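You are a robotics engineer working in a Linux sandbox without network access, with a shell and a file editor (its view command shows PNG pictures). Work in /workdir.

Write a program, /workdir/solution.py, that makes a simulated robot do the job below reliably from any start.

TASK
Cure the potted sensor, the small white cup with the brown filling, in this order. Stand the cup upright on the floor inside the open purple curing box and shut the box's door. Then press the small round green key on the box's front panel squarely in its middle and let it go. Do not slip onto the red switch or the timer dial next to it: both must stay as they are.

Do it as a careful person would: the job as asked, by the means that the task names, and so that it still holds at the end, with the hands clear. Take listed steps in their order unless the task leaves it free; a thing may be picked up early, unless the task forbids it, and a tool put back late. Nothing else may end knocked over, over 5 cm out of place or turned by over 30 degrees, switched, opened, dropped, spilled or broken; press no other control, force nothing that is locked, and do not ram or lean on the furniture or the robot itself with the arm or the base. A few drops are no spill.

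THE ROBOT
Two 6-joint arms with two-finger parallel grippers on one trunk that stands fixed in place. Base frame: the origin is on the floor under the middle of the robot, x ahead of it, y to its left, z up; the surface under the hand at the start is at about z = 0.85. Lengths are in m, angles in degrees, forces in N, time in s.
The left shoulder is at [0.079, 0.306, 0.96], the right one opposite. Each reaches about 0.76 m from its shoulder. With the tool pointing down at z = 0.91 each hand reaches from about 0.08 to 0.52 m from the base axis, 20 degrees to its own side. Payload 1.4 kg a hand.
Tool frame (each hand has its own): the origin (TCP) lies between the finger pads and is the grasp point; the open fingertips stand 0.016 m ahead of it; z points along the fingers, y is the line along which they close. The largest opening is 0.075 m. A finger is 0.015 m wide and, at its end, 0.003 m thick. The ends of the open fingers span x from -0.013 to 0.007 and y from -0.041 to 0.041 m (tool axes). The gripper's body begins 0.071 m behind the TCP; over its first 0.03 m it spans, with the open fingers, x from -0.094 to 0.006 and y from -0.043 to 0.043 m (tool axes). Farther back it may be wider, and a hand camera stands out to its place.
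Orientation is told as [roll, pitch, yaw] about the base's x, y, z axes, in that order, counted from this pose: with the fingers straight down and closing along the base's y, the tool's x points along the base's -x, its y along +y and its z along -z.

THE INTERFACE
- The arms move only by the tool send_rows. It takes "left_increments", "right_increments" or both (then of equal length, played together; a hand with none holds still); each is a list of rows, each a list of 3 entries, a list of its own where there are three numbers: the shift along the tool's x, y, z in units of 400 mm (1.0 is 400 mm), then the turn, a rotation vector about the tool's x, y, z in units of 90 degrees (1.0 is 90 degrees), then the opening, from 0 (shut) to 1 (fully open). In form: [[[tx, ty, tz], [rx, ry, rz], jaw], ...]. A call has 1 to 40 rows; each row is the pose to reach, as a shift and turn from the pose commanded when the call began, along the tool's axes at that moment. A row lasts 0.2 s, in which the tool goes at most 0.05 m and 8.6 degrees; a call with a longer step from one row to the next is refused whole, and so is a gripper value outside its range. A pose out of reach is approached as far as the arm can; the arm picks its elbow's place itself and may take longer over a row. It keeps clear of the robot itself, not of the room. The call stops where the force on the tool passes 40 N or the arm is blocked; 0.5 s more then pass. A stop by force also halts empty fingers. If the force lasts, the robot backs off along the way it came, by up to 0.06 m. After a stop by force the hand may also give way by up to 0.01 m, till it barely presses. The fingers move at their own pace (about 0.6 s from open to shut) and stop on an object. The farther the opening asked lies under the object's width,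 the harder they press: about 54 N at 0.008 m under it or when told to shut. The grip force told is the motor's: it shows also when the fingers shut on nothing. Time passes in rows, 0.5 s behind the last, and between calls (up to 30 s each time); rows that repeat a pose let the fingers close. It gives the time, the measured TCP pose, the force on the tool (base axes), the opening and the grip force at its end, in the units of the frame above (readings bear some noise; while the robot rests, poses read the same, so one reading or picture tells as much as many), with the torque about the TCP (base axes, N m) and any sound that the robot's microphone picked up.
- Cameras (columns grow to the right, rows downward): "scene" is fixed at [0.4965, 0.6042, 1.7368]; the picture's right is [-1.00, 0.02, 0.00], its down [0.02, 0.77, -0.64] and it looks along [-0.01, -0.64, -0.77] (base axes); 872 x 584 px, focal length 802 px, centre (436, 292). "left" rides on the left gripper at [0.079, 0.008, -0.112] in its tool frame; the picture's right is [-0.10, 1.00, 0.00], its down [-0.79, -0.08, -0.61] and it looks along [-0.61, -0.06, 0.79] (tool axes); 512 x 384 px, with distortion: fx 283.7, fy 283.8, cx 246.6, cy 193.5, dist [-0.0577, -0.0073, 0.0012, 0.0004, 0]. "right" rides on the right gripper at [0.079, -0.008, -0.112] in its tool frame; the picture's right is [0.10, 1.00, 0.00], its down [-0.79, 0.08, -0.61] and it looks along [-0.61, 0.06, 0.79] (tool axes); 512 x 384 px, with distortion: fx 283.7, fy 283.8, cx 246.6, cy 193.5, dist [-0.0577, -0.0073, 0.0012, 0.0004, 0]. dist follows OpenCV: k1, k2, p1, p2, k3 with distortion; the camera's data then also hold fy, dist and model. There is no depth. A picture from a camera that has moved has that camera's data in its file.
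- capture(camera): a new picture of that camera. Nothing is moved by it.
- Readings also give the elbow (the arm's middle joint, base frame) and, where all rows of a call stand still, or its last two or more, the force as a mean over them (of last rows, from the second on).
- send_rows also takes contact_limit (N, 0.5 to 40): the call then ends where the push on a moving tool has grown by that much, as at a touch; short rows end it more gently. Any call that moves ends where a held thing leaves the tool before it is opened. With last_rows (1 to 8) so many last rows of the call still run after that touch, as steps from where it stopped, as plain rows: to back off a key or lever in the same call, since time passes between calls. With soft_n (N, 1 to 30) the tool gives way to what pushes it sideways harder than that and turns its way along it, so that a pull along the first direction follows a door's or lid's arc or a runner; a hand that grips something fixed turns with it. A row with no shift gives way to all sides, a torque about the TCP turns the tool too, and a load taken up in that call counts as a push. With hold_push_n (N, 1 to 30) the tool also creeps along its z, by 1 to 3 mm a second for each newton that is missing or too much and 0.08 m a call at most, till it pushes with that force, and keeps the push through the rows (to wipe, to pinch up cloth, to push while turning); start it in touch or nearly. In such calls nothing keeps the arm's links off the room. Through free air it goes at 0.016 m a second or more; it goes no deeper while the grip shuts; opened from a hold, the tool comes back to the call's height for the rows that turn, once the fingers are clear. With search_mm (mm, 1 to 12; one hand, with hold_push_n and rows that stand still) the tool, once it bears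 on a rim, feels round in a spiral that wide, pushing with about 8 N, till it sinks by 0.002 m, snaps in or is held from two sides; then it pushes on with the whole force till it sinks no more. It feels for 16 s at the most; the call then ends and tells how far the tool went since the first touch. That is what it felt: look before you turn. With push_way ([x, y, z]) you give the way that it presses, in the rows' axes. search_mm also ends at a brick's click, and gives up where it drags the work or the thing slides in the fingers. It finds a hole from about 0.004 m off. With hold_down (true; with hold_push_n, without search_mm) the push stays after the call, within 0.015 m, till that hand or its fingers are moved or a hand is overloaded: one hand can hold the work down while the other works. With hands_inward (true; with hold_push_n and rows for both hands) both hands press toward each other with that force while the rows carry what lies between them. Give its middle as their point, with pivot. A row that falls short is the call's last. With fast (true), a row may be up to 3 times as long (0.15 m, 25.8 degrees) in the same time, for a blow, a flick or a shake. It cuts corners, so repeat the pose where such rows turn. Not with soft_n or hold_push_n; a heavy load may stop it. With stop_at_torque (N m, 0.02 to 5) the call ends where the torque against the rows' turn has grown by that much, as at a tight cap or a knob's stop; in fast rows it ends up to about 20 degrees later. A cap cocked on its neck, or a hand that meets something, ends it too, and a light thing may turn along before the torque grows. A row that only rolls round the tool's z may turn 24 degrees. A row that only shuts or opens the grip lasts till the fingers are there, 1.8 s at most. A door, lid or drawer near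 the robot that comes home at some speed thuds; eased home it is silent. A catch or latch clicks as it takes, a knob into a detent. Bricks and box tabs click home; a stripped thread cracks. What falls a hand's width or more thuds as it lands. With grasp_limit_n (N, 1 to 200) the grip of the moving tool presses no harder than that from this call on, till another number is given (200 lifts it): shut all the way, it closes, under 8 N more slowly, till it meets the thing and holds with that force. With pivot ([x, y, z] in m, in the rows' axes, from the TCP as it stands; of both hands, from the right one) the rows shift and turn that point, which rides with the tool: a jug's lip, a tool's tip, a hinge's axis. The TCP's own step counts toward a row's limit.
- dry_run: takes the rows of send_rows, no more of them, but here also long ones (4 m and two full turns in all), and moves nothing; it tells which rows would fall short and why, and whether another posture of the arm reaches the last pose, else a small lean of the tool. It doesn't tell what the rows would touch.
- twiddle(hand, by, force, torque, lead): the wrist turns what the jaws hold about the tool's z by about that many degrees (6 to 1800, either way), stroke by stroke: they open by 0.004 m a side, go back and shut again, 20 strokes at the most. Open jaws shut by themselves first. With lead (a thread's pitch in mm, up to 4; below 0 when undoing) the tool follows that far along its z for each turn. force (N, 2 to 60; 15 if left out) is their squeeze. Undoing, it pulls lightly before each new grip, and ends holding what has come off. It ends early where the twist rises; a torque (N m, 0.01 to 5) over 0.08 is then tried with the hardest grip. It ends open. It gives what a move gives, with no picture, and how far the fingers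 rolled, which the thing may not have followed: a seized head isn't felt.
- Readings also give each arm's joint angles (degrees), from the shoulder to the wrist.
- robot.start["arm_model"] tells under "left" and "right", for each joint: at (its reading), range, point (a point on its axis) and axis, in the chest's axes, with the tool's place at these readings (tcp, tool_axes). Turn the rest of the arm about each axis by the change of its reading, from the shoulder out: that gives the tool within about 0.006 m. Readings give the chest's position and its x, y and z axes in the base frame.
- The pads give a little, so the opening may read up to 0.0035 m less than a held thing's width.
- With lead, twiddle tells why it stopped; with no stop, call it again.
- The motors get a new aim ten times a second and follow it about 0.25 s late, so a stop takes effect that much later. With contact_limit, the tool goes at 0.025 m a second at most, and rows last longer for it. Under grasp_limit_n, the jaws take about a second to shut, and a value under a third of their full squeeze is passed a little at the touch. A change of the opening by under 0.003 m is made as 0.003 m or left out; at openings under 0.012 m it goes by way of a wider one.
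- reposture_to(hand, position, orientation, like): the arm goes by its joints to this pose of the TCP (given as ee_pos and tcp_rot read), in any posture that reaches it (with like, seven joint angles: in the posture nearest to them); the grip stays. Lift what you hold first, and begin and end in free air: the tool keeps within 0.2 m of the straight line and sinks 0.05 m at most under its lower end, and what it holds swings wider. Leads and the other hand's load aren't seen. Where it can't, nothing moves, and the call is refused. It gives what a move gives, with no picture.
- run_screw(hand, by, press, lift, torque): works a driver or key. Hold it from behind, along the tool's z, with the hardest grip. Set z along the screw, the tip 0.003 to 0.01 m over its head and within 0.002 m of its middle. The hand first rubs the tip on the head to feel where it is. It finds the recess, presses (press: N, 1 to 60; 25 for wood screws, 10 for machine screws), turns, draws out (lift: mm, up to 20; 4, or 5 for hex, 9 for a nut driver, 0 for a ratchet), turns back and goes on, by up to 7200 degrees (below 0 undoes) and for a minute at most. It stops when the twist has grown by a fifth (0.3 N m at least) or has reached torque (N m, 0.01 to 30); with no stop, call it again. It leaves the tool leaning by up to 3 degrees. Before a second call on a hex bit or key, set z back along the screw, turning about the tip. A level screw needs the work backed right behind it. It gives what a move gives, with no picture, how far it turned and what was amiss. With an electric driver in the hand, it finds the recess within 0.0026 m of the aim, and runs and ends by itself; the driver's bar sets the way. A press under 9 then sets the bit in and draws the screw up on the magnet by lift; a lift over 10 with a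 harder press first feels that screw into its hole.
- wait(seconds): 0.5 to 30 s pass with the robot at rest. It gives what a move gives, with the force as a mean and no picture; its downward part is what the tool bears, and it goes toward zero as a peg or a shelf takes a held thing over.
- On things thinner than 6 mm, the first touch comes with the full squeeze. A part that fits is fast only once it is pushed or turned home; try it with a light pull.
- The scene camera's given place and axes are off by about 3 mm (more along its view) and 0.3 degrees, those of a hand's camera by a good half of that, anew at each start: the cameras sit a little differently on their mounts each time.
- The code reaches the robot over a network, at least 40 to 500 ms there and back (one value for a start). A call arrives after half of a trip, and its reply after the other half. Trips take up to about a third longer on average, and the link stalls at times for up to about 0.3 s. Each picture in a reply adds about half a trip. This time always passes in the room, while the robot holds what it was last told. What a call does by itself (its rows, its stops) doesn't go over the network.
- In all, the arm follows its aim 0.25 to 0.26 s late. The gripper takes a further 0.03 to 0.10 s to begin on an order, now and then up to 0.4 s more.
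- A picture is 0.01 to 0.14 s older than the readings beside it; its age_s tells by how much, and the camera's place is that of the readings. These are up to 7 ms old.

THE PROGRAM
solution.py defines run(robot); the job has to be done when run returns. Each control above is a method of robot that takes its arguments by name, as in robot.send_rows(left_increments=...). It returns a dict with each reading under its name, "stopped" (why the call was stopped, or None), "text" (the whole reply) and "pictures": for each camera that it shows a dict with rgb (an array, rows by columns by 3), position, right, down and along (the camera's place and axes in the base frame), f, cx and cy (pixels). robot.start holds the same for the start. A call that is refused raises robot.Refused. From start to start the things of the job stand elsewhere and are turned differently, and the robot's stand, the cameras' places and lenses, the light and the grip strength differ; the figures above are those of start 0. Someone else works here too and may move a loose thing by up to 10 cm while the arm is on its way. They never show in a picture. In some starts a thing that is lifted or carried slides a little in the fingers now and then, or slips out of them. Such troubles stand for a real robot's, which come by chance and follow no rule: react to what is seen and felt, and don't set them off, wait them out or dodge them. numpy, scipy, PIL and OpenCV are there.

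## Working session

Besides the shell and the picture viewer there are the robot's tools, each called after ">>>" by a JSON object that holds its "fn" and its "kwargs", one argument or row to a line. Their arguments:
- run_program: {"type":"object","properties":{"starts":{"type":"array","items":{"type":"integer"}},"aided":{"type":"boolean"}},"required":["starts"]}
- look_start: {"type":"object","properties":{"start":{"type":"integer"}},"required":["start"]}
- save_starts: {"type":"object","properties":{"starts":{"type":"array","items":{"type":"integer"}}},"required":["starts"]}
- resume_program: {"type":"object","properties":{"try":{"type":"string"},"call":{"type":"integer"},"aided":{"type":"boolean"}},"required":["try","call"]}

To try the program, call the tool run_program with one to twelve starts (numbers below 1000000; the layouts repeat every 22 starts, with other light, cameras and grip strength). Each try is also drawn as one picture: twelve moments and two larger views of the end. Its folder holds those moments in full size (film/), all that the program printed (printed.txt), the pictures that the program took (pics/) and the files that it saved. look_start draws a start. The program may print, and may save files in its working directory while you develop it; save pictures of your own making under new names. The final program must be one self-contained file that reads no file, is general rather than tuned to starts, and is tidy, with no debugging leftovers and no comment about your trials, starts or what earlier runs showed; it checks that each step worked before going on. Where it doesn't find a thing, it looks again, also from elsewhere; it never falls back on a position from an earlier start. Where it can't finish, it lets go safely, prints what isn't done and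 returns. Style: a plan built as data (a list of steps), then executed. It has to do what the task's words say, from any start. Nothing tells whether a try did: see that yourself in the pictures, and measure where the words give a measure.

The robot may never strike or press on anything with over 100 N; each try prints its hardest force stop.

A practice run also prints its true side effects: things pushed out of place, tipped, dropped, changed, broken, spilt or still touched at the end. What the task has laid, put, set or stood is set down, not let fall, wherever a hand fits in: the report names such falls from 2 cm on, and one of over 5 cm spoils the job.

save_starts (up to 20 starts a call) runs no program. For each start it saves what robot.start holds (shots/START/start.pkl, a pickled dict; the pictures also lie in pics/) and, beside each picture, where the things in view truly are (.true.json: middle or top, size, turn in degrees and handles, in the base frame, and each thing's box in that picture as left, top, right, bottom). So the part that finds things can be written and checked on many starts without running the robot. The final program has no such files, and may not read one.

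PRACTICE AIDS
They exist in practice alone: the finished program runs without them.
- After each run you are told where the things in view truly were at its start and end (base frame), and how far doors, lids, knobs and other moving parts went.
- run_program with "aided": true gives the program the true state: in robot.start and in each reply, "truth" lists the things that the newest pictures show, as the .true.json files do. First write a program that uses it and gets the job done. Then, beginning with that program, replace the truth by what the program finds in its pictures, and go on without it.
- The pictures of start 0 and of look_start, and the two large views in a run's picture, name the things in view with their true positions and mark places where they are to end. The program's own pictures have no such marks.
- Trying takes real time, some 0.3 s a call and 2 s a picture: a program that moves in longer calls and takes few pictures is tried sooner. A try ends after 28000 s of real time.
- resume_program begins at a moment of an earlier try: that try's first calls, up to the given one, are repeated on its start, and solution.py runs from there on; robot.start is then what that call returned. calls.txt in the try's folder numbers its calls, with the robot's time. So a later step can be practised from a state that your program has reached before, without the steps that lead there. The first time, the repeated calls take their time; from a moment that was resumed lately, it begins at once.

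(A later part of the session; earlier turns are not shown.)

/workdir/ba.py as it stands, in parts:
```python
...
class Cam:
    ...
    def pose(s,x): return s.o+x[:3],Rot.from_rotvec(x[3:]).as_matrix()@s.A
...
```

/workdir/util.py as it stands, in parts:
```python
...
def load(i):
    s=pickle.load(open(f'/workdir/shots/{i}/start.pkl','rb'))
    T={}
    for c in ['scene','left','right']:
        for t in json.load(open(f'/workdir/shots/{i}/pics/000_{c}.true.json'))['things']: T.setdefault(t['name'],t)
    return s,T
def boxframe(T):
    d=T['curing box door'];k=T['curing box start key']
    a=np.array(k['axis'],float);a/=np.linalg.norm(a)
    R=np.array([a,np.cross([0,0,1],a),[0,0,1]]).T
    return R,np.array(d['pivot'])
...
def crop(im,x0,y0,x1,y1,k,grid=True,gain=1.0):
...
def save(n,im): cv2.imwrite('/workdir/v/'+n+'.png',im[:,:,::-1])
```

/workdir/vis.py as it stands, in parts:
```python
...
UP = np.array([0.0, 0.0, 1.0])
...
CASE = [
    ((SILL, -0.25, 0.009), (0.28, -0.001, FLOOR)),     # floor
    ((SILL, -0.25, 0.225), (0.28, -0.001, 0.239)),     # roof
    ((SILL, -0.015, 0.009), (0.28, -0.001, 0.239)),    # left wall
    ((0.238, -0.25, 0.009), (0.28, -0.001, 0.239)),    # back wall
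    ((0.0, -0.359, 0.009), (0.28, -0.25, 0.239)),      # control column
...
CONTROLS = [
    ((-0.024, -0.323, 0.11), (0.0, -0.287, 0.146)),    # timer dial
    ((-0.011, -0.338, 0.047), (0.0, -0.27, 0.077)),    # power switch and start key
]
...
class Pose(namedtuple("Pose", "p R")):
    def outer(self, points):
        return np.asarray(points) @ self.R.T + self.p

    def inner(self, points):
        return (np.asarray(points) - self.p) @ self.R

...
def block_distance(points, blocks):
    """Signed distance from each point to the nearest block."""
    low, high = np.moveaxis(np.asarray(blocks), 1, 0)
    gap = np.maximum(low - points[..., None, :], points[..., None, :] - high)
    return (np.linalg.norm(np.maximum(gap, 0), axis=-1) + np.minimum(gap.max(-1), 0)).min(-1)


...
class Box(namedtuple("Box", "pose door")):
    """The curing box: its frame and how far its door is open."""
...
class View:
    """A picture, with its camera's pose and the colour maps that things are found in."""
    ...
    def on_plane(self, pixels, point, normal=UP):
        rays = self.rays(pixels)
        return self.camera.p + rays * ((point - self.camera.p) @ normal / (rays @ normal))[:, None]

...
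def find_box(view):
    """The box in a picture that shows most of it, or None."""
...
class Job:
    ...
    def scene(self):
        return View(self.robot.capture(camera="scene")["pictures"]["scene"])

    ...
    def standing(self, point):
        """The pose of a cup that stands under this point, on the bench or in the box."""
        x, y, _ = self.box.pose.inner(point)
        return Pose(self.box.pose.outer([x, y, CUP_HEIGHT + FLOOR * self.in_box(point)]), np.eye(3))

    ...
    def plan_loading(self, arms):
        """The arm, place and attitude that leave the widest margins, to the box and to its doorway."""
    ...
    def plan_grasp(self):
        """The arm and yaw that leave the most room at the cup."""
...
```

```bash
cd /workdir && cut -c1-180 runs/012_start6/log.txt | sed -n 14,70p
```

```text
  l - 12 to [-413.2  296.8  200. ] err [-0.3 -1.6 -0.1] 0.5 F [ 1.3 -0.4  1.3] o 0.4 bend 96 
     TRUE cup [ -42.  -549.    45.5] tilt 0 door 90.0
  fit 4 scene Box 791 0.75 p [632.8 161.7 844.2] yaw 0.2 door 89.9
  fit 4 scene Box 791 0.75 p [632.8 161.7 844.2] yaw 0.2 door 89.9
  fit 4 scene Box 791 0.75 p [632.8 161.7 844.2] yaw 0.2 door 89.9
  fit 4 scene Box 716 0.68 p [631.3 160.3 847.2] yaw 0.0 door 89.4
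plan_loading t=27
   -> right [0.068, -0.15, 20.864, 27.0]
sight_cup t=27
search_cup t=27
     TRUE cup [ -42.  -549.    45.5] tilt 0 door 90.0
  fit 5 scene Cup 104 0.98 at [ -41.6 -549.2   44.2] moved [-0.5  0.2 -0.8] lean 0.0 doubt [3.9 1.  5.6 0.3 0.3]
take_bearings t=32
  r - 19 to [-150. -220.  130.] err [-1.2  1.  -0.8] 0.2 F [-3.6 -2.6 -1.2] o 74.7 bend 86 
     TRUE cup [ -42.  -549.    45.5] tilt 0 door 90.0
  fit 6  Box 380 0.94 shift [-5.9  6.6 -3.1] rot [-2.5 -0.1 -1.4] door 90.2 doubt [0.3 0.3 0.3 0.1 0.1 0.1 0.2]
     flaws [ 1.1 -0.2  0.   1.  -3.4  0.  -3.1  8.8  0.7] tool [-157.  -212.4  126.1]
     TRUE cup [ -42.  -549.    45.5] tilt 0 door 90.0
  fit 7  Box 379 0.94 shift [ 0.  0. -0.] rot [-0. -0.  0.] door 90.2 doubt [0.3 0.3 0.3 0.1 0.1 0.1 0.2]
     flaws [ 1.1 -0.2  0.   1.  -3.4  0.  -3.1  8.8  0.7] tool [-157.  -212.4  126.1]
  r - 18 to [ -85.4 -488.   140. ] err [ 0.7 -0.2  1.9] 0.4 F [-7.4 -0.2 -3.8] o 74.7 bend 33 
     TRUE cup [ -42.  -549.    45.5] tilt 0 door 90.0
  fit 8  Box 0 0.00 shift [0. 0. 0.] rot [0. 0. 0.] door 89.4 doubt [3.  3.  3.  0.8 0.8 0.8 0.7]
  fit 8  Cup 103 0.97 at [ -44.4 -557.3   44.8] moved [ 0.4 -0.2 -0.2] lean 0.7 doubt [0.8 1.  1.1 0.7 0.7]
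fetch_cup t=42
grasp t=42
  r - 6 to [ -64.2 -528.4  104.8] err [ 2.9 -1.4 -3.2] 0.2 F [6.2 1.  0.9] o 74.7 bend 57 
  r - 1 to [ -64.2 -528.4  104.8] err [ 0.   0.6 -0.8] 0.2 F [6.6 0.2 1.3] o 74.7 bend 58 
     TRUE cup [ -42.  -549.    45.5] tilt 0 door 90.0
  fit 9  Box 0 0.00 shift [0. 0. 0.] rot [0. 0. 0.] door 89.4 doubt [3.  3.  3.  0.8 0.8 0.8 0.7]
  fit 9  Cup 103 0.97 at [ -43.6 -554.2   46.6] moved [0.8 3.1 1.7] lean 0.8 doubt [0.5 0.6 0.5 0.4 0.5]
  r - 10 to [ -43.6 -554.2   39.6] err [-0.7  1.9  0.2] 0.2 F [1.  0.9 2. ] o 74.7 bend 61 
TROUBLE the cup is not in the hand
recover t=54
let_go t=54
  r - 6 to [ -59.5 -532.1   58.3] err [-0.8 -0.9 -2.3] 0.5 F [ 3.9 -0.2 -0.5] o 75.1 bend 63 
  r - 6 to [ -69.4 -517.7   76.2] err [-1.6 -0.2  2.2] 0.4 F [ 3.   0.  -1.1] o 75.1 bend 65 
measure_door t=60
     TRUE cup [  57.  -557.    45.5] tilt 0 door 90.0
  fit 10 scene Box 650 0.62 p [632.9 162.4 843.5] yaw 0.2 door 89.9
sight_cup t=60
  r - 6 to [ -86.8 -492.3  140. ] err [-1.   0.1 -2.5] 0.5 F [-7.7  0.1 -2.9] o 75.1 bend 34 
     TRUE cup [  57.  -557.    45.5] tilt 0 door 90.0
  fit 11  Box 0 0.00 shift [0. 0. 0.] rot [0. 0. 0.] door 89.9 doubt [3.  3.  3.  0.8 0.8 0.8 0.7]
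  fit 11  Cup 76 0.89 at [  54.5 -565.9   44.2] moved [ 2.7  5.3 -0.8] lean 0.4 doubt [2.1 1.7 1.8 0.9 1. ]
sight_cup t=62
TROUBLE the cup stands where no hand fits round it
recover t=62
measure_door t=62
     TRUE cup [  57.  -557.    45.5] tilt 0 door 90.0
sight_cup t=62
search_cup t=62
     TRUE cup [  57.  -557.    45.5] tilt 0 door 90.0
  fit 13 scene Cup 100 0.94 at [  60.3 -556.5   42.9] moved [ 2.7  0.9 -2.1] lean 0.0 doubt [4.4 1.  5.5 0.3 0.3]
TROUBLE the cup stands where no hand fits round it
recover t=62
measure_door t=62
```

View /workdir/runs/012_start6/film.png

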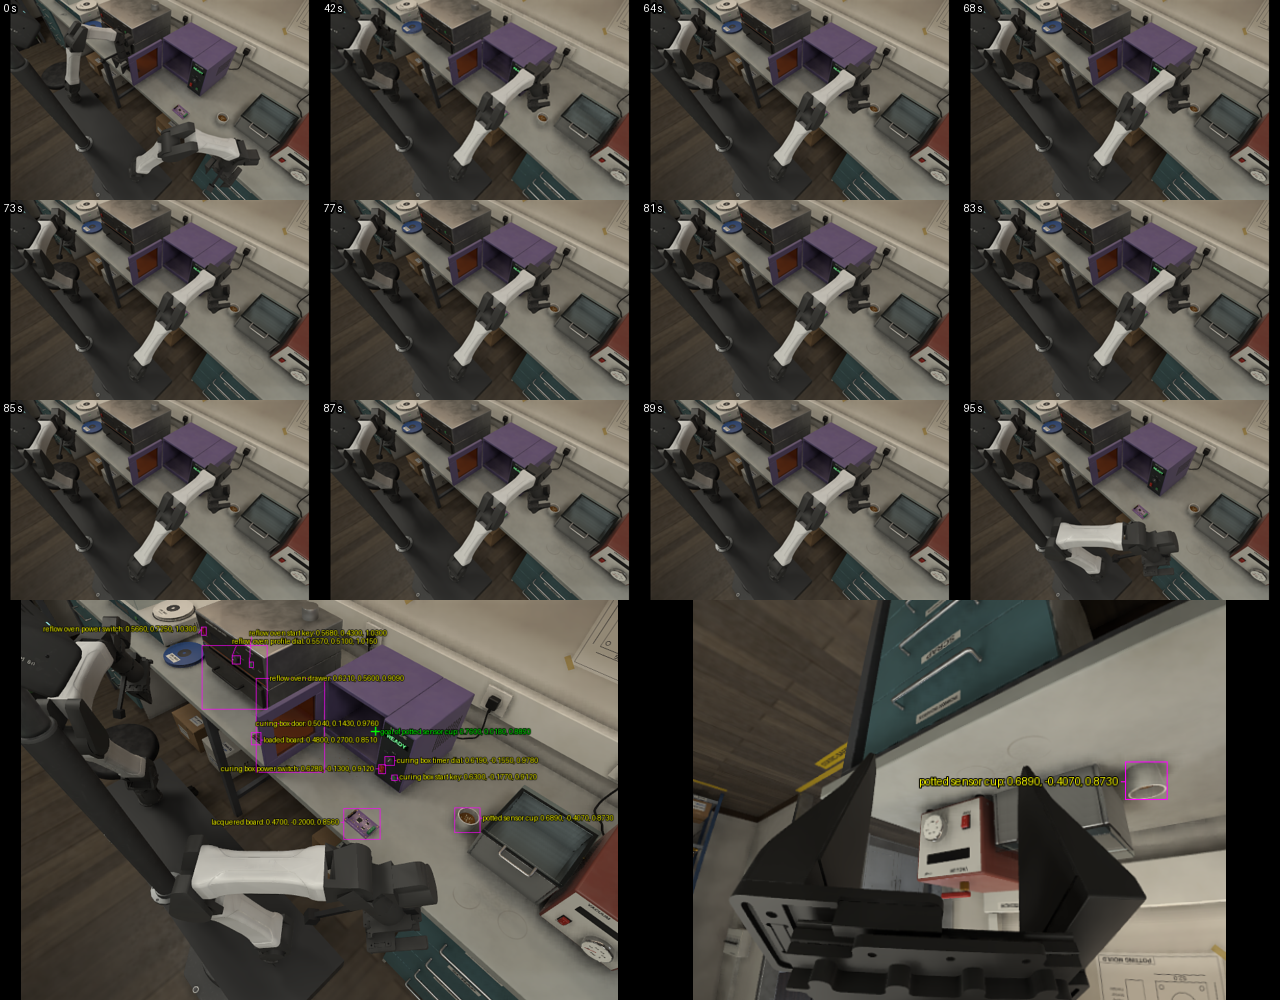

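```bash
cd /workdir && python3 - <<'E'
from util import *
import glob
np.set_printoptions(precision=3,suppress=True,linewidth=150)
seen={}
for i in range(40):
    s,T=load(i);R,o=boxframe(T)
    for n,t in T.items():
        key=n
        c=(np.array(t.get('centre',t.get('top',[0,0,0])))-o)@R
        if 'cup' in n:
            if i<22: print(i,c,np.array(t['centre']))
            continue
        seen.setdefault(n,[]).append(c)
        if len(seen[n])==1: print(n,{k:v for k,v in t.items() if k not in('name','box')})
for n,v in seen.items(): print(n,len(v),np.min(v,0),np.max(v,0))
E
grep -h "TRUE cup" -r runs/0{08,09,10,11,12}_*/log.txt -m1 | head -0
for d in runs/008_* runs/009_* runs/010_* runs/011_* runs/012_*; do echo $d $(grep "TRUE cup" $d/log.txt | awk -F'[][]' '{print "["$2"]"}' | uniq | head -2); done
```

```text
0 [-0.045 -0.448  0.023] [ 0.587 -0.198  0.873]
curing box door {'centre': [0.504, 0.243, 0.976], 'handles': [[0.41, 0.282, 0.97]], 'moves': 'turns', 'axis': [0.0, 0.0, -1.0], 'pivot': [0.632, 0.25, 0.85], 'now': 90.0, 'shut_open': [0.0, 110.0]}
curing box start key {'centre': [0.63, -0.077, 0.912], 'handles': [[0.626, -0.077, 0.912]], 'moves': 'slides', 'axis': [1.0, 0.0, 0.0], 'now': -0.0, 'shut_open': [0.0, 0.003]}
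curing box power switch {'centre': [0.628, -0.03, 0.912], 'handles': [[0.623, -0.03, 0.904]], 'moves': 'turns', 'axis': [0.0, 1.0, 0.0], 'pivot': [0.632, -0.03, 0.912], 'now': 7.0, 'shut_open': [-7.0, 7.0]}
curing box timer dial {'centre': [0.619, -0.055, 0.978], 'handles': [[0.615, -0.055, 0.978]], 'moves': 'turns', 'axis': [1.0, 0.0, 0.0], 'pivot': [0.631, -0.055, 0.978], 'now': 20.0, 'shut_open': [-70.0, 70.0]}
loaded board {'centre': [0.48, 0.37, 0.851], 'size': [0.09, 0.06, 0.002], 'yaw': -90.0, 'tilt': 0, 'foot_top_z': [0.85, 0.852]}
lacquered board {'centre': [0.47, -0.1, 0.856], 'size': [0.09, 0.06, 0.013], 'yaw': -90.0, 'tilt': 0, 'foot_top_z': [0.85, 0.863]}
reflow oven drawer {'centre': [0.621, 0.66, 0.909], 'handles': [[0.52, 0.66, 0.925]], 'moves': 'slides', 'axis': [-1.0, 0.0, 0.0], 'now': 0.0, 'shut_open': [0.0, 0.23]}
vacuum chamber lid {'centre': [0.718, -0.47, 0.97], 'handles': [[0.583, -0.47, 0.97]], 'moves': 'turns', 'axis': [0.0, 1.0, 0.0], 'pivot': [0.827, -0.47, 0.969], 'now': -0.0, 'shut_open': [0.0, 100.0]}
vacuum chamber pump switch {'centre': [0.586, -0.625, 0.91], 'handles': [[0.583, -0.625, 0.9]], 'moves': 'turns', 'axis': [0.0, 1.0, 0.0], 'pivot': [0.59, -0.625, 0.91], 'now': -7.0, 'shut_open': [-7.0, 7.0]}
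power boards drawer {'centre': [0.638, -0.58, 0.665], 'handles': [[0.408, -0.58, 0.684]], 'moves': 'slides', 'axis': [-1.0, 0.0, 0.0], 'now': 0.0, 'shut_open': [0.0, 0.425]}
1 [-0.155 -0.544  0.023] [ 0.477 -0.394  0.873]
curing box floor {'top': [0.76, 0.018, 0.885], 'size': [0.22, 0.2], 'yaw': -90.0}
reflow oven start key {'centre': [0.568, 0.43, 1.03], 'handles': [[0.564, 0.43, 1.03]], 'moves': 'slides', 'axis': [1.0, 0.0, 0.0], 'now': -0.0, 'shut_open': [0.0, 0.003]}
2 [-0.155 -0.517  0.023] [ 0.477 -0.367  0.873]
3 [-0.017 -0.485  0.023] [ 0.615 -0.335  0.873]
reflow oven profile dial {'centre': [0.557, 0.51, 1.015], 'handles': [[0.553, 0.51, 1.015]], 'moves': 'turns', 'axis': [1.0, 0.0, 0.0], 'pivot': [0.569, 0.51, 1.015], 'now': -70.0, 'shut_open': [-70.0, 70.0]}
4 [-0.078 -0.5    0.023] [ 0.554 -0.35   0.873]
5 [-0.082 -0.5    0.023] [ 0.5   -0.3    0.873]
vacuum chamber {'centre': [0.661, -0.615, 0.944], 'size': [0.4, 0.278, 0.188], 'yaw': -90.0, 'tilt': 0, 'foot_top_z': [0.85, 1.038]}
vacuum chamber vent valve {'centre': [0.6, -0.75, 1.046], 'handles': [[0.6, -0.77, 1.046]], 'moves': 'turns', 'axis': [0.0, 0.0, 1.0], 'pivot': [0.6, -0.725, 1.04], 'now': 0.0, 'shut_open': [0.0, 90.0]}
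reflow oven {'centre': [0.7, 0.61, 0.99], 'size': [0.42, 0.36, 0.28], 'yaw': -90.0, 'tilt': 0, 'foot_top_z': [0.85, 1.13]}
6 [-0.042 -0.549  0.023] [ 0.59  -0.399  0.873]
7 [-0.167 -0.484  0.023] [ 0.465 -0.334  0.873]
8 [-0.009 -0.495  0.023] [ 0.623 -0.345  0.873]
9 [-0.017 -0.434  0.023] [ 0.446 -0.565  0.873]
scrap drawer {'centre': [0.182, -0.861, 0.5], 'handles': [[0.02, -0.699, 0.52]], 'moves': 'slides', 'axis': [-0.71, 0.71, 0.0], 'now': 0.0, 'shut_open': [0.0, 0.425]}
10 [-0.17  -0.599  0.023] [ 0.462 -0.449  0.873]
11 [-0.023 -0.448  0.023] [ 0.609 -0.298  0.873]
12 [-0.059 -0.446  0.023] [ 0.573 -0.296  0.873]
13 [-0.067 -0.42   0.023] [ 0.565 -0.27   0.873]
14 [-0.055 -0.438  0.023] [ 0.527 -0.238  0.873]
uv curing box {'centre': [0.721, 0.02, 0.97], 'size': [0.36, 0.278, 0.24], 'yaw': -90.0, 'tilt': 0, 'foot_top_z': [0.85, 1.09]}
15 [-0.115 -0.52   0.023] [ 0.517 -0.27   0.873]
16 [-0.052 -0.393  0.023] [ 0.58  -0.243  0.873]
17 [-0.192 -0.603  0.023] [ 0.44  -0.453  0.873]
18 [-0.045 -0.41   0.023] [ 0.587 -0.26   0.873]
19 [-0.035 -0.413  0.023] [ 0.597 -0.263  0.873]
20 [-0.104 -0.534  0.023] [ 0.528 -0.384  0.873]
21 [-0.201 -0.46   0.023] [ 0.381 -0.26   0.873]
curing box door 40 [-0.128 -0.008  0.126] [-0.128 -0.007  0.126]
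curing box start key 40 [-0.002 -0.327  0.062] [-0.002 -0.327  0.062]
curing box power switch 40 [-0.004 -0.28   0.062] [-0.004 -0.28   0.062]
curing box timer dial 40 [-0.013 -0.305  0.128] [-0.013 -0.305  0.128]
loaded board 38 [-0.152  0.12   0.001] [-0.152  0.12   0.001]
lacquered board 40 [-0.162 -0.35   0.006] [-0.162 -0.35   0.006]
reflow oven drawer 38 [-0.011  0.41   0.059] [-0.011  0.41   0.059]
vacuum chamber lid 37 [ 0.086 -0.72   0.12 ] [ 0.086 -0.72   0.12 ]
vacuum chamber pump switch 25 [-0.046 -0.875  0.06 ] [-0.046 -0.875  0.06 ]
power boards drawer 25 [ 0.006 -0.83  -0.185] [ 0.006 -0.83  -0.185]
curing box floor 24 [ 0.128 -0.132  0.035] [ 0.128 -0.132  0.035]
reflow oven start key 26 [-0.064  0.28   0.18 ] [-0.064  0.28   0.18 ]
reflow oven profile dial 19 [-0.075  0.36   0.165] [-0.075  0.36   0.165]
vacuum chamber 6 [ 0.079 -0.815  0.094] [ 0.079 -0.815  0.094]
vacuum chamber vent valve 4 [ 0.018 -0.95   0.196] [ 0.018 -0.95   0.196]
reflow oven 4 [0.118 0.41  0.14 ] [0.118 0.41  0.14 ]
scrap drawer 2 [ 0.006 -0.83  -0.35 ] [ 0.006 -0.83  -0.35 ]
uv curing box 1 [ 0.139 -0.18   0.12 ] [ 0.139 -0.18   0.12 ]
runs/008_start0 [ -45. -448. 45.5] [ -43. -392. 45.5]
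runs/008_start17 [-192. -603. 45.5] [-193. -602. 69.5]
runs/008_start21 [-201. -460. 45.5] [-202. -459. 71.5]
runs/008_start5 [ -82. -500. 45.5] [ -44. -429. 45.5]
runs/008_start8 [ -9. -495. 45.5] [ -9. -493. 69.5]
runs/008_start9 [ -17. -434.2 45.5] [ -16.3 -434.9 71.5]
runs/009_start0 [ -45. -448. 45.5] [ -45. -450. 68.5]
runs/009_start1 [-155. -544. 45.5] [-119. -582. 45.5]
runs/009_start14 [ -55. -438. 45.5] [ -56. -439. 70.5]
runs/009_start15 [-115. -520. 45.5] [-117. -523. 69.5]
runs/009_start3 [ -17. -485. 45.5] [ -79. -499. 45.5]
runs/009_start5 [ -82. -500. 45.5] [ -82. -499. 70.5]
runs/010_start10 [-170. -599. 45.5] [-172. -598. 67.5]
runs/010_start2 [-155. -517. 45.5] [-139. -443. 45.5]
runs/010_start3 [ -17. -485. 45.5] [ -18. -488. 70.5]
runs/010_start31 [ -17. -434.2 45.5] [ -26.9 -524.7 45.5]
runs/010_start4 [ -78. -500. 45.5] [ -81. -499. 68.5]
runs/010_start7 [-167. -484. 45.5]
runs/011_start11 [ -23. -448. 45.5] [ -27. -447. 69.5]
runs/011_start16 [ -52. -393. 45.5] [ -49. -455. 45.5]
runs/011_start3 [ -17. -485. 45.5] [ -18. -489. 73.5]
runs/011_start7 [-167. -484. 45.5] [-167. -483. 70.5]
runs/012_start18 [ -45. -410. 45.5] [ -45. -410. 71.5]
runs/012_start20 [-104. -534. 45.5] [-102. -533. 70.5]
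runs/012_start40 [ -45. -410. 45.5] [ -47. -409. 70.5]
runs/012_start41 [ -35. -413. 45.5] [ 2. -479. 45.5]
runs/012_start42 [-104. -534. 45.5] [-103. -533. 71.5]
runs/012_start43 [-201. -460. 45.5] [-202. -459. 74.5]
runs/012_start44 [ -45. -448. 45.5] [ -40. -448. 74.5]
runs/012_start45 [-155. -544. 45.5] [-156. -542. 69.5]
runs/012_start46 [-155. -517. 45.5] [-155. -520. 68.5]
runs/012_start6 [ -42. -549. 45.5] [ 57. -557. 45.5]
```

```bash
cd /workdir && ls runs/012_start6/pics | head -40; python3 - <<'E'
import cv2,glob
from util import *
f=sorted(glob.glob('runs/012_start6/pics/*scene.png'))
im=cv2.imread(f[1])[:,:,::-1]
save('a',crop(im,480,180,872,500,3,gain=1.4))
E
```

```text
000_left.json
000_left.png
000_right.json
000_right.png
000_scene.json
000_scene.png
004_right.json
004_right.png
008_left.json
008_left.png
009_scene.json
009_scene.png
015_scene.json
015_scene.png
016_scene.json
016_scene.png
020_right.json
020_right.png
021_right.json
021_right.png
024_right.json
024_right.png
027_right.json
027_right.png
036_scene.json
036_scene.png
038_right.json
038_right.png
039_scene.json
039_scene.png
040_scene.json
040_scene.png
041_scene.json
041_scene.png
042_scene.json
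042_scene.png
043_scene.json
043_scene.png
044_scene.json
044_scene.png
```

View /workdir/v/a.png

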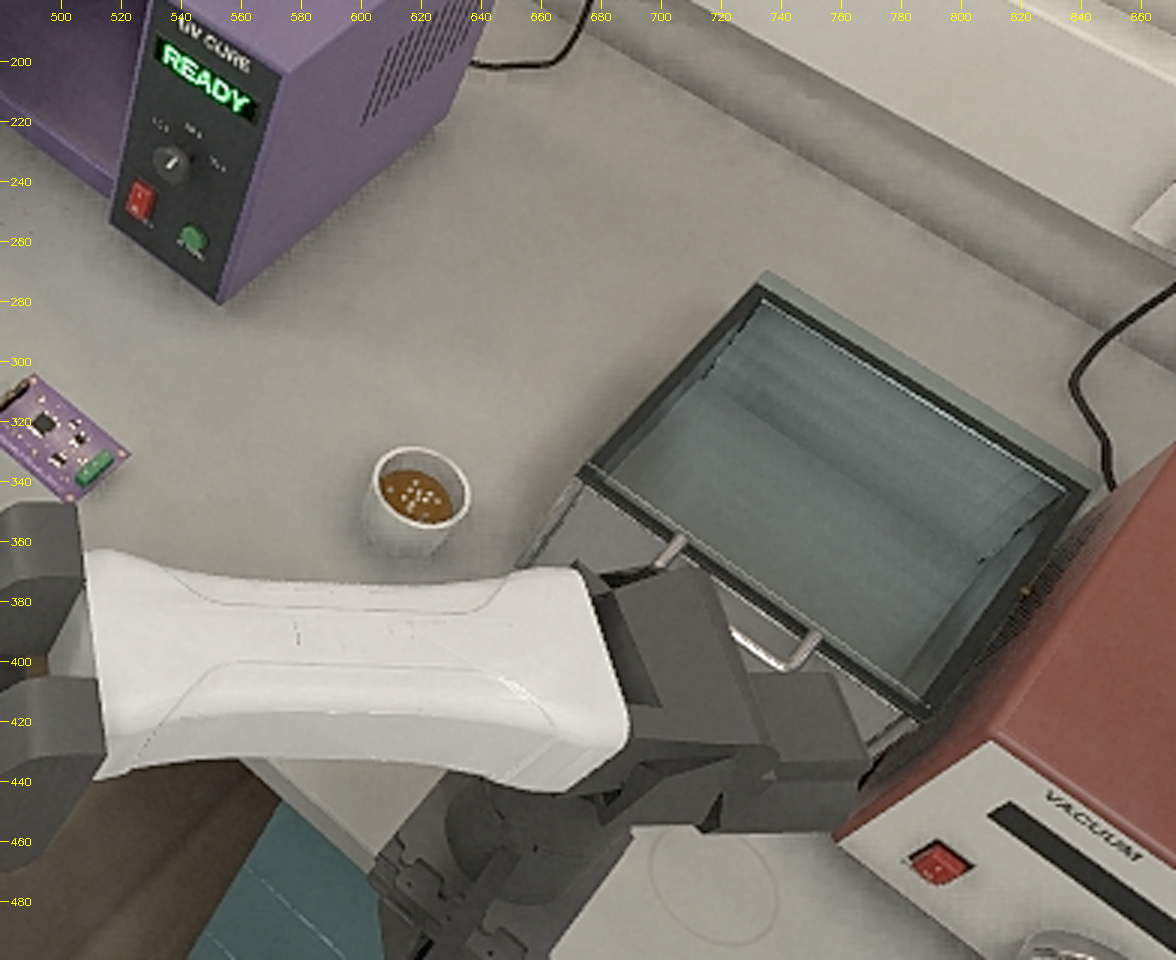

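```bash
cd /workdir && python3 - <<'E'
from util import *
from vis import *
import glob
np.set_printoptions(precision=3,suppress=True,linewidth=150)
f=sorted(glob.glob('runs/012_start6/pics/*scene.png'))[1];p=json.load(open(f[:-3]+'json'));p['rgb']=cv2.imread(f)[:,:,::-1]
v=View(p);b=find_box(v);print(b.pose.p,b.yaw)
for px in [(673,336),(734,272),(787,420),(843,342)]:
    print(px,[b.pose.inner(v.on_plane(px,(0.85+z)*UP)[0]) for z in (0.12,0.13)])
print([b.pose.inner(v.on_plane(px,(0.85)*UP)[0]) for px in [(651,368)]])
# bench front edge
print([b.pose.inner(v.on_plane(px,(0.85)*UP)[0]) for px in [(562,433),(603,468)]])
E
cat > cover.py <<'E'
from util import *
from vis import *
import sys
def job(i):
    s,T=load(i);R,o=boxframe(T)
    class Fake: start=s
    j=Job(Fake());j.box=Box(Pose(o,R),90.);j.loading=j.plan_loading(j.arms);return j
starts={}
for i in range(22):
    s,T=load(i);R,o=boxframe(T);starts.setdefault(tuple(o),[]).append((i,((np.array(T['potted sensor cup']['centre'])-o)@R)[:2]))
SOLID=CASE+CONTROLS+[((-0.02,-0.83,0),(0.22,-0.615,0.125))]
if __name__=='__main__':
  for o,lst in starts.items():
    j=job(lst[0][0]);print(o,[l[0] for l in lst])
    ys=np.arange(-0.28,-0.71,-0.01)
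    print('     ',''.join('%d'%(round(-y*100)%10) if round(-y*100)%5 else '|' for y in ys))
    for x in np.arange(0.1,-0.27,-0.02):
        row=''
        for y in ys:
            if min(np.hypot(*(l[1]-[x,y])) for l in lst)>0.105: row+=' ';continue
            gap=block_distance(np.array([[x,y,.04]]),SOLID)[0]-.03
            if gap<0.008: row+='#';continue
            j.cup=j.standing(j.box.pose.outer([x,y,.045]))
            try: r=j.plan_grasp();row+='.'
            except Trouble: row+='X' if gap>.02 else 'x'
        print('%5.2f'%x,row)
E
time python3 cover.py
```

```text
[0.629 0.159 0.85 ] -0.014106505559798399
(673, 336) [array([-0.017, -0.616,  0.12 ]), array([-0.025, -0.617,  0.13 ])]
(734, 272) [array([ 0.19 , -0.616,  0.12 ]), array([ 0.179, -0.617,  0.13 ])]
(787, 420) [array([-0.02 , -0.821,  0.12 ]), array([-0.028, -0.819,  0.13 ])]
(843, 342) [array([ 0.186, -0.82 ,  0.12 ]), array([ 0.175, -0.818,  0.13 ])]
[array([-0.014, -0.616,  0.   ])]
[array([-0.239, -0.583,  0.   ]), array([-0.236, -0.669,  0.   ])]
(np.float64(0.632), np.float64(0.25), np.float64(0.85)) [0, 15]
      89|1234|6789|1234|6789|1234|6789|1234|6789|
 0.10                                            
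 0.08                                            
 0.06                                            
 0.04            #xXX........                    
 0.02          ###xX............                 
-0.00         ####...............                
-0.02        #####.................              
-0.04        ##......................#           
-0.06        ..........................          
-0.08        ...........................         
-0.10         ...........................        
-0.12           .........................        
-0.14              ......................        
-0.16                ...................         
-0.18                 .................          
-0.20                   .............            
-0.22                                            
-0.24                                            
-0.26                                            
(np.float64(0.632), np.float64(0.15), np.float64(0.85)) [1, 2, 3, 4, 6, 7, 8, 10, 11, 12, 13, 16, 17, 18, 19, 20]
      89|1234|6789|1234|6789|1234|6789|1234|6789|
 0.10                                            
 0.08                ......XXXXXXX               
 0.06          ###xXX.............Xx             
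 0.04       ######xXX.............Xx####         
 0.02     ########x................x######       
-0.00    #########.................x#######      
-0.02   ##########..................########     
-0.04  ########......................#######     
-0.06  ....................................x     
-0.08   ....................................     
-0.10   ......................................   
-0.12     ...................................... 
-0.14       .................................... 
-0.16           .................................
-0.18           .................................
-0.20            ................................
-0.22             ...............................
-0.24              ............................. 
-0.26                 .........................  
(np.float64(0.582), np.float64(0.2), np.float64(0.85)) [5, 14, 21]
      89|1234|6789|1234|6789|1234|6789|1234|6789|
 0.10                                            
 0.08                                            
 0.06                                            
 0.04             .........                      
 0.02          ###.............                  
-0.00        #####.................              
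-0.02       ######..................#            
-0.04       ###......................#           
-0.06       ...........................          
-0.08       ...........................          
-0.10        ..........................          
-0.12         ........................           
-0.14           .....................            
-0.16          .....................             
-0.18         .....................              
-0.20         .....................              
-0.22         .....................              
-0.24          ...................               
-0.26           .................                
(np.float64(0.765), np.float64(-0.27), np.float64(0.85)) [9]
      89|1234|6789|1234|6789|1234|6789|1234|6789|
 0.10                                            
 0.08             x.......                       
 0.06          ###x..........                    
 0.04        #####.............                  
 0.02       ######..............                 
-0.00       ######..............                 
-0.02      #######..............                 
-0.04       ###.................                 
-0.06       ...................                  
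-0.08         ................                   
-0.10          .............                     
-0.12               ....                         
-0.14                                            
-0.16                                            
-0.18                                            
-0.20                                            
-0.22                                            
-0.24                                            
-0.26                                            
real	0m9.844s
user	0m9.550s
sys	0m0.053s
```

```bash
cd /workdir && grep -vE "flaws|scene Box" runs/012_start44/log.txt | cut -c1-150 | sed -n 12,125p
```

```text
plan_loading t=29
   -> left [0.068, -0.18, -19.709, 27.0]
sight_cup t=29
search_cup t=29
     TRUE cup [ -45.  -448.    45.5] tilt 0 door 90.0
  fit 5 scene Cup 100 0.94 at [ -45.1 -449.    43.8] moved [-0.8  0.7 -1.2] lean 0.0 doubt [2.3 4.6 5.2 0.3 0.3]
take_bearings t=35
  r - 22 to [-150. -220.  130.] err [-1.4 -1.6  1.5] 0.1 F [-4.1 -3.3 -2. ] o 75.0 bend 68 
     TRUE cup [ -45.  -448.    45.5] tilt 0 door 90.0
  fit 6  Box 473 0.95 shift [-0.8 -0.1  4.3] rot [ 0.3 -1.7  1.4] door 90.0 doubt [0.3 0.3 0.3 0.1 0.1 0.1 0.2]
     TRUE cup [ -45.  -448.    45.5] tilt 0 door 90.0
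  fit 7  Box 479 0.96 shift [ 0.1 -0.2 -0. ] rot [0. 0. 0.] door 90.0 doubt [0.3 0.3 0.3 0.1 0.1 0.1 0.2]
  r - 12 to [-119.4 -462.   140. ] err [ 1.9  0.2 -0. ] 0.3 F [-4.6 -0.1 -0.6] o 75.0 bend 58 
     TRUE cup [ -45.  -448.    45.5] tilt 0 door 90.0
  fit 8  Box 254 0.93 shift [-1.9  3.4  2.1] rot [ 0.9 -0.   0.2] door 89.9 doubt [0.9 0.6 0.8 0.1 0.3 0.1 0.7]
  fit 8  Cup 101 0.95 at [ -46.8 -447.6   44.3] moved [ 1.1  0.2 -0.7] lean 1.1 doubt [1.2 0.4 1.1 0.7 0.7]
fetch_cup t=45
grasp t=45
  r - 6 to [ -81.1 -454.2  104.3] err [ 0.2 -0.4 -2.1] 0.6 F [4.1 0.8 0.3] o 75.0 bend 77 
     TRUE cup [ -45.  -448.    45.5] tilt 0 door 90.0
  fit 9  Box 284 0.93 shift [-1.6 -1.5 -0.1] rot [-0.3  0.  -0. ] door 89.9 doubt [0.6 0.5 0.6 0.1 0.2 0.1 0.7]
  fit 9  Cup 93 0.88 at [ -46.9 -448.    45. ] moved [-0.1 -0.5  0.7] lean 1.1 doubt [0.9 0.3 0.5 0.5 0.5]
  r - 10 to [ -46.9 -448.    38. ] err [1.7 2.9 2.6] 0.5 F [-5.5 -1.5 -0.3] o 75.0 bend 75 
  r - 1 to [ -46.9 -448.    38. ] err [-0.2  1.  -0.9] 0.1 F [-5.1 -0.4  1.6] o 75.0 bend 76 
  r - 6 to [ -46.4 -446.7   63.6] err [ -6.   -1.  -14.7] 2.2 F [-0.8 -0.9 -3. ] o 58.2 bend 73 
  r - 1 to [ -46.4 -446.7   63.6] err [ 2.  -0.   2.7] 0.4 F [ 6.6  1.3 -1.6] o 58.2 bend 71 
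watch_cup t=58
     TRUE cup [ -40.  -448.    74.5] tilt 1 door 90.0
  fit 10  Box 201 0.88 shift [ 0.3 -3.2 -1.1] rot [-0.1  0.1  0.1] door 89.9 doubt [0.7 0.6 0.5 0.1 0.2 0.2 0.7]
  fit 10  Cup 44 0.98 at [ -42.  -449.6   74.8] moved [1.9 1.3 1.7] lean 0.6 doubt [0.6 0.4 0.2 0.6 0.4]
   held [-8.3 -0.1 -5.2] lean 0.6
  r - 6 to [ -89.5 -420.3   61.8] err [-1.1 -2.6 -2.2] 0.6 F [ 5.3  1.1 -1. ] o 58.2 bend 84 
watch_cup t=60
     TRUE cup [ -86.  -422.    70.5] tilt 0 door 90.0
  fit 11  Box 172 0.95 shift [ 1.   2.3 -0.1] rot [ 0.2  0.1 -0.4] door 89.9 doubt [0.9 0.9 0.7 0.1 0.3 0.1 0.7]
  fit 11  Cup 45 0.98 at [ -86.8 -420.2   69.2] moved [0.5 0.1 0.2] lean 1.4 doubt [0.6 0.4 0.2 0.6 0.4]
   held [-8.8 -0.1 -5. ] lean 1.4
  r - 15 to [ -90.  -180.7   61.5] err [-1.8 -0.2 -4. ] 0.6 F [-8.4 -8.  -0.8] o 58.2 bend 38 
  r - 1 to [ -90.  -180.7   61.5] err [2.4 0.8 4.2] 0.8 F [ 8.3  7.2 -0.4] o 58.2 bend 38 
  r - 1 to [ -90.  -180.7   61.5] err [-2.5 -1.4 -1.9] 0.7 F [8.7 8.1 0.1] o 58.2 bend 39 
watch_cup t=66
     TRUE cup [ -87.  -184.    65.5] tilt 1 door 90.0
  fit 12  Box 163 0.93 shift [ 2.6 -1.1 -3. ] rot [-0.5  0.1 -0.1] door 90.3 doubt [0.7 0.4 0.3 0.1 0.2 0.2 0.6]
  fit 12  Cup 42 0.95 at [ -89.3 -182.7   65.8] moved [-2.  -0.6 -0.5] lean 1.5 doubt [0.6 0.4 0.2 0.7 0.5]
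   held [-6.9  0.1 -6.2] lean 1.5
set_down t=66
  r - 6 to [ -88.5 -180.    39.9] err [-0.5  0.4  1.2] 0.3 F [-0.5 -0.9  0.6] o 58.2 bend 43 
  r T 6 to [ -88.5 -180.    32.9] err [0.2 0.3 1.7] 0.2 F [0.5 0.2 1.7] o 58.2 bend 44 
let_go t=71
  r - 6 to [-111.1 -189.1   59.1] err [2.6 1.  3.1] 0.9 F [ 1.2  0.5 -2.2] o 75.0 bend 52 
  r - 6 to [-127.5 -195.9   76.8] err [2.4 1.3 4.1] 0.8 F [ 5.3  3.9 -0.1] o 75.0 bend 56 
sight_cup t=77
  r - 24 to [-420.4 -705.3  200. ] err [ 0.1  0.7 -2.9] 0.8 F [-1.3  2.7 -4.8] o 75.0 bend 95 
take_bearings t=85
  l - 16 to [-391.1  -67.5  200. ] err [-1.2 -0.3 -1.9] 0.5 F [-1.5  0.9 -1.6] o 74.7 bend 96 
  l - 13 to [-150. -220.  130.] err [0.9 1.3 2.6] 0.1 F [-6.   2.3 -1.6] o 74.7 bend 78 
     TRUE cup [ -85.  -180.    45.5] tilt 0 door 90.0
  fit 13  Box 335 0.97 shift [ 4.   9.9 -6.2] rot [ 1.   2.4 -1.1] door 89.9 doubt [0.6 0.7 0.7 0.1 0.2 0.2 2. ]
     TRUE cup [ -85.  -180.    45.5] tilt 0 door 90.0
  fit 14  Box 330 0.96 shift [ 0.1  0.1 -0.1] rot [-0.  0. -0.] door 89.9 doubt [0.6 0.7 0.6 0.1 0.1 0.2 0.7]
  l - 7 to [-158.5 -154.2  140. ] err [-1.4 -0.7  0.1] 0.2 F [-6.2  2.2 -4.4] o 74.7 bend 63 
     TRUE cup [ -85.  -180.    45.5] tilt 0 door 90.0
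  fit 15  Box 247 0.78 shift [ 3.8 -2.2 -0.8] rot [ 0.  -0.6  0.2] door 90.3 doubt [0.7 0.9 0.8 0.1 0.2 0.2 0.5]
  fit 15  Cup 102 0.96 at [ -85.2 -176.7   45.4] moved [-0.1  0.3  0.4] lean 0.6 doubt [1.1 0.5 1.1 0.7 0.7]
  fit 15  Cup 18 0.37 at [-43.5  28.7  55.8] moved [14.8 11.2 10.8] lean 0.7 doubt [5.7 2.7 4.4 1.3 1.7]
load_cup t=96
plan_loading t=96
   -> left [0.068, -0.18, -19.709, 27.0]
grasp t=96
  l - 6 to [-118.1 -164.9  105.4] err [ 0.3 -0.2  0.2] 0.2 F [ 5.1 -3.8  0.9] o 74.7 bend 81 
     TRUE cup [-131.  -223.    45.5] tilt 0 door 90.0
  fit 16  Box 264 0.76 shift [-0.5 -1.2 -1. ] rot [-0.2  0.2 -0. ] door 90.2 doubt [0.6 0.7 0.5 0.1 0.2 0.2 0.7]
  fit 16  Cup 27 0.27 at [ -90.4 -179.    39.6] moved [-5.2 -2.4 -5.7] lean 0.5 doubt [2.5 1.7 1.2 1.3 1.3]
TROUBLE the cup is not in front of the hand
recover t=99
measure_door t=99
     TRUE cup [-131.  -223.    45.5] tilt 0 door 90.0
sight_cup t=99
  l - 6 to [-155.8 -151.5  140.4] err [ 0.9  0.6 -3.3] 0.1 F [-4.1  2.7 -1.9] o 74.7 bend 63 
     TRUE cup [-131.  -223.    45.5] tilt 0 door 90.0
  fit 18  Box 239 0.77 shift [1.1 1.1 0.7] rot [ 0.3 -0.2  0.2] door 90.1 doubt [0.6 0.9 0.8 0.1 0.2 0.2 0.5]
  fit 18  Cup 18 0.30 at [-61.8  18.9  42.7] moved [ 7.  -0.3 -2.3] lean 0.7 doubt [10.5  4.7  8.4  1.2  1.7]
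  fit 18  Cup 105 0.99 at [-130.8 -219.3   44.9] moved [ 0.9  0.3 -0.1] lean 1.3 doubt [0.7 0.7 0.9 0.6 0.6]
sight_cup t=103
  l - 12 to [-378.1  -43.9  200. ] err [-4.8  0.7 -2.4] 0.8 F [ 0.8 -0.1  1. ] o 74.7 bend 98 
  l - 15 to [-421.7  205.8  200. ] err [3.  4.6 4.4] 0.9 F [-1.6 -2.3 -5.1] o 74.7 bend 96 
  r - 20 to [-191.  -264.   139.9] err [-0.9  0.9  4.5] 0.5 F [-5.4 -4.4 -3. ] o 75.0 bend 53 
     TRUE cup [-131.  -223.    45.5] tilt 0 door 90.0
  fit 19  Box 447 0.90 shift [-0.7  2.2  2.4] rot [ 0.4 -0.6 -0.3] door 89.9 doubt [0.5 0.4 0.4 0.1 0.1 0.1 0.2]
  fit 19  Cup 106 1.00 at [-132.2 -221.9   44.7] moved [ 0.8  0.7 -0.3] lean 0.4 doubt [0.9 0.7 1.1 0.7 0.7]
fetch_cup t=115
grasp t=115
  r - 6 to [-160.3 -242.7  104.7] err [ 2.5 -0.   3.6] 0.8 F [4.4 3.2 2.2] o 75.0 bend 73 
  r - 1 to [-160.3 -242.7  104.7] err [-0.8 -0.4 -0.4] 0.1 F [3.  2.4 2.4] o 75.0 bend 74 
     TRUE cup [-131.  -223.    45.5] tilt 0 door 90.0
  fit 20  Box 406 0.98 shift [-0.3 -1.4 -0.8] rot [-0.3 -0.   0.4] door 90.0 doubt [0.4 0.3 0.3 0.1 0.1 0.1 0.2]
  fit 20  Cup 103 0.97 at [-131.5 -221.4   44.4] moved [ 0.7  0.5 -0.3] lean 0.2 doubt [0.7 0.6 0.5 0.5 0.5]
  r - 10 to [-131.5 -221.4   37.4] err [-1.8 -0.6 -3.5] 0.3 F [-4.4 -3.5  0.9] o 75.0 bend 71 
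  r - 1 to [-131.5 -221.4   37.4] err [1.8 0.3 2.1] 0.3 F [-6.7 -5.6 -0.3] o 75.0 bend 70 
  r - 6 to [-129.4 -220.8   66.3] err [-1.9 -1.1 -5.4] 0.8 F [ 0.1 -0.1 -2.6] o 56.3 bend 67 
  r - 1 to [-129.4 -220.8   66.3] err [ 0.3 -0.6 -0.2] 0.4 F [ 6.   5.3 -2.3] o 56.3 bend 66 
watch_cup t=130
     TRUE cup [-131.  -224.    68.5] tilt 1 door 90.0
  fit 21  Box 188 0.94 shift [-0.1 -0.4 -1.3] rot [-0.2  0.3  0.1] door 90.2 doubt [0.7 0.4 0.4 0.1 0.2 0.2 0.5]
  fit 21  Cup 47 1.00 at [-132.9 -224.2   69.3] moved [-1.9 -2.1 -0.5] lean 0.7 doubt [0.4 0.4 0.2 0.5 0.5]
   held [-0.   0.3 -6.2] lean 0.7
  r - 6 to [ -84.5 -218.9   66.7] err [-3.   1.5 -6.2] 1.1 F [-7.2 -4.4 -1.3] o 56.3 bend 50 
  r - 1 to [ -84.5 -218.9   66.7] err [ 0.1 -0.4 -3.7] 0.6 F [ 5.9  4.8 -1.9] o 56.3 bend 50 
watch_cup t=133
     TRUE cup [ -86.  -222.    66.5] tilt 1 door 90.0
  fit 22  Box 151 0.91 shift [-0.4  0.3 -0.6] rot [-0.1  0.2  0.1] door 90.2 doubt [1.  0.3 0.4 0.1 0.2 0.2 0.6]
  fit 22  Cup 46 1.00 at [ -87.8 -222.1   66.8] moved [ 0.5 -0.7 -0.1] lean 0.8 doubt [0.4 0.4 0.2 0.6 0.5]
   held [ 0.  -0.6 -6.1] lean 0.8
  r - 6 to [ -84.1 -177.8   66.7] err [-0.3 -2.4  1.9] 0.5 F [6.1 3.5 1.3] o 56.3 bend 33 
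```

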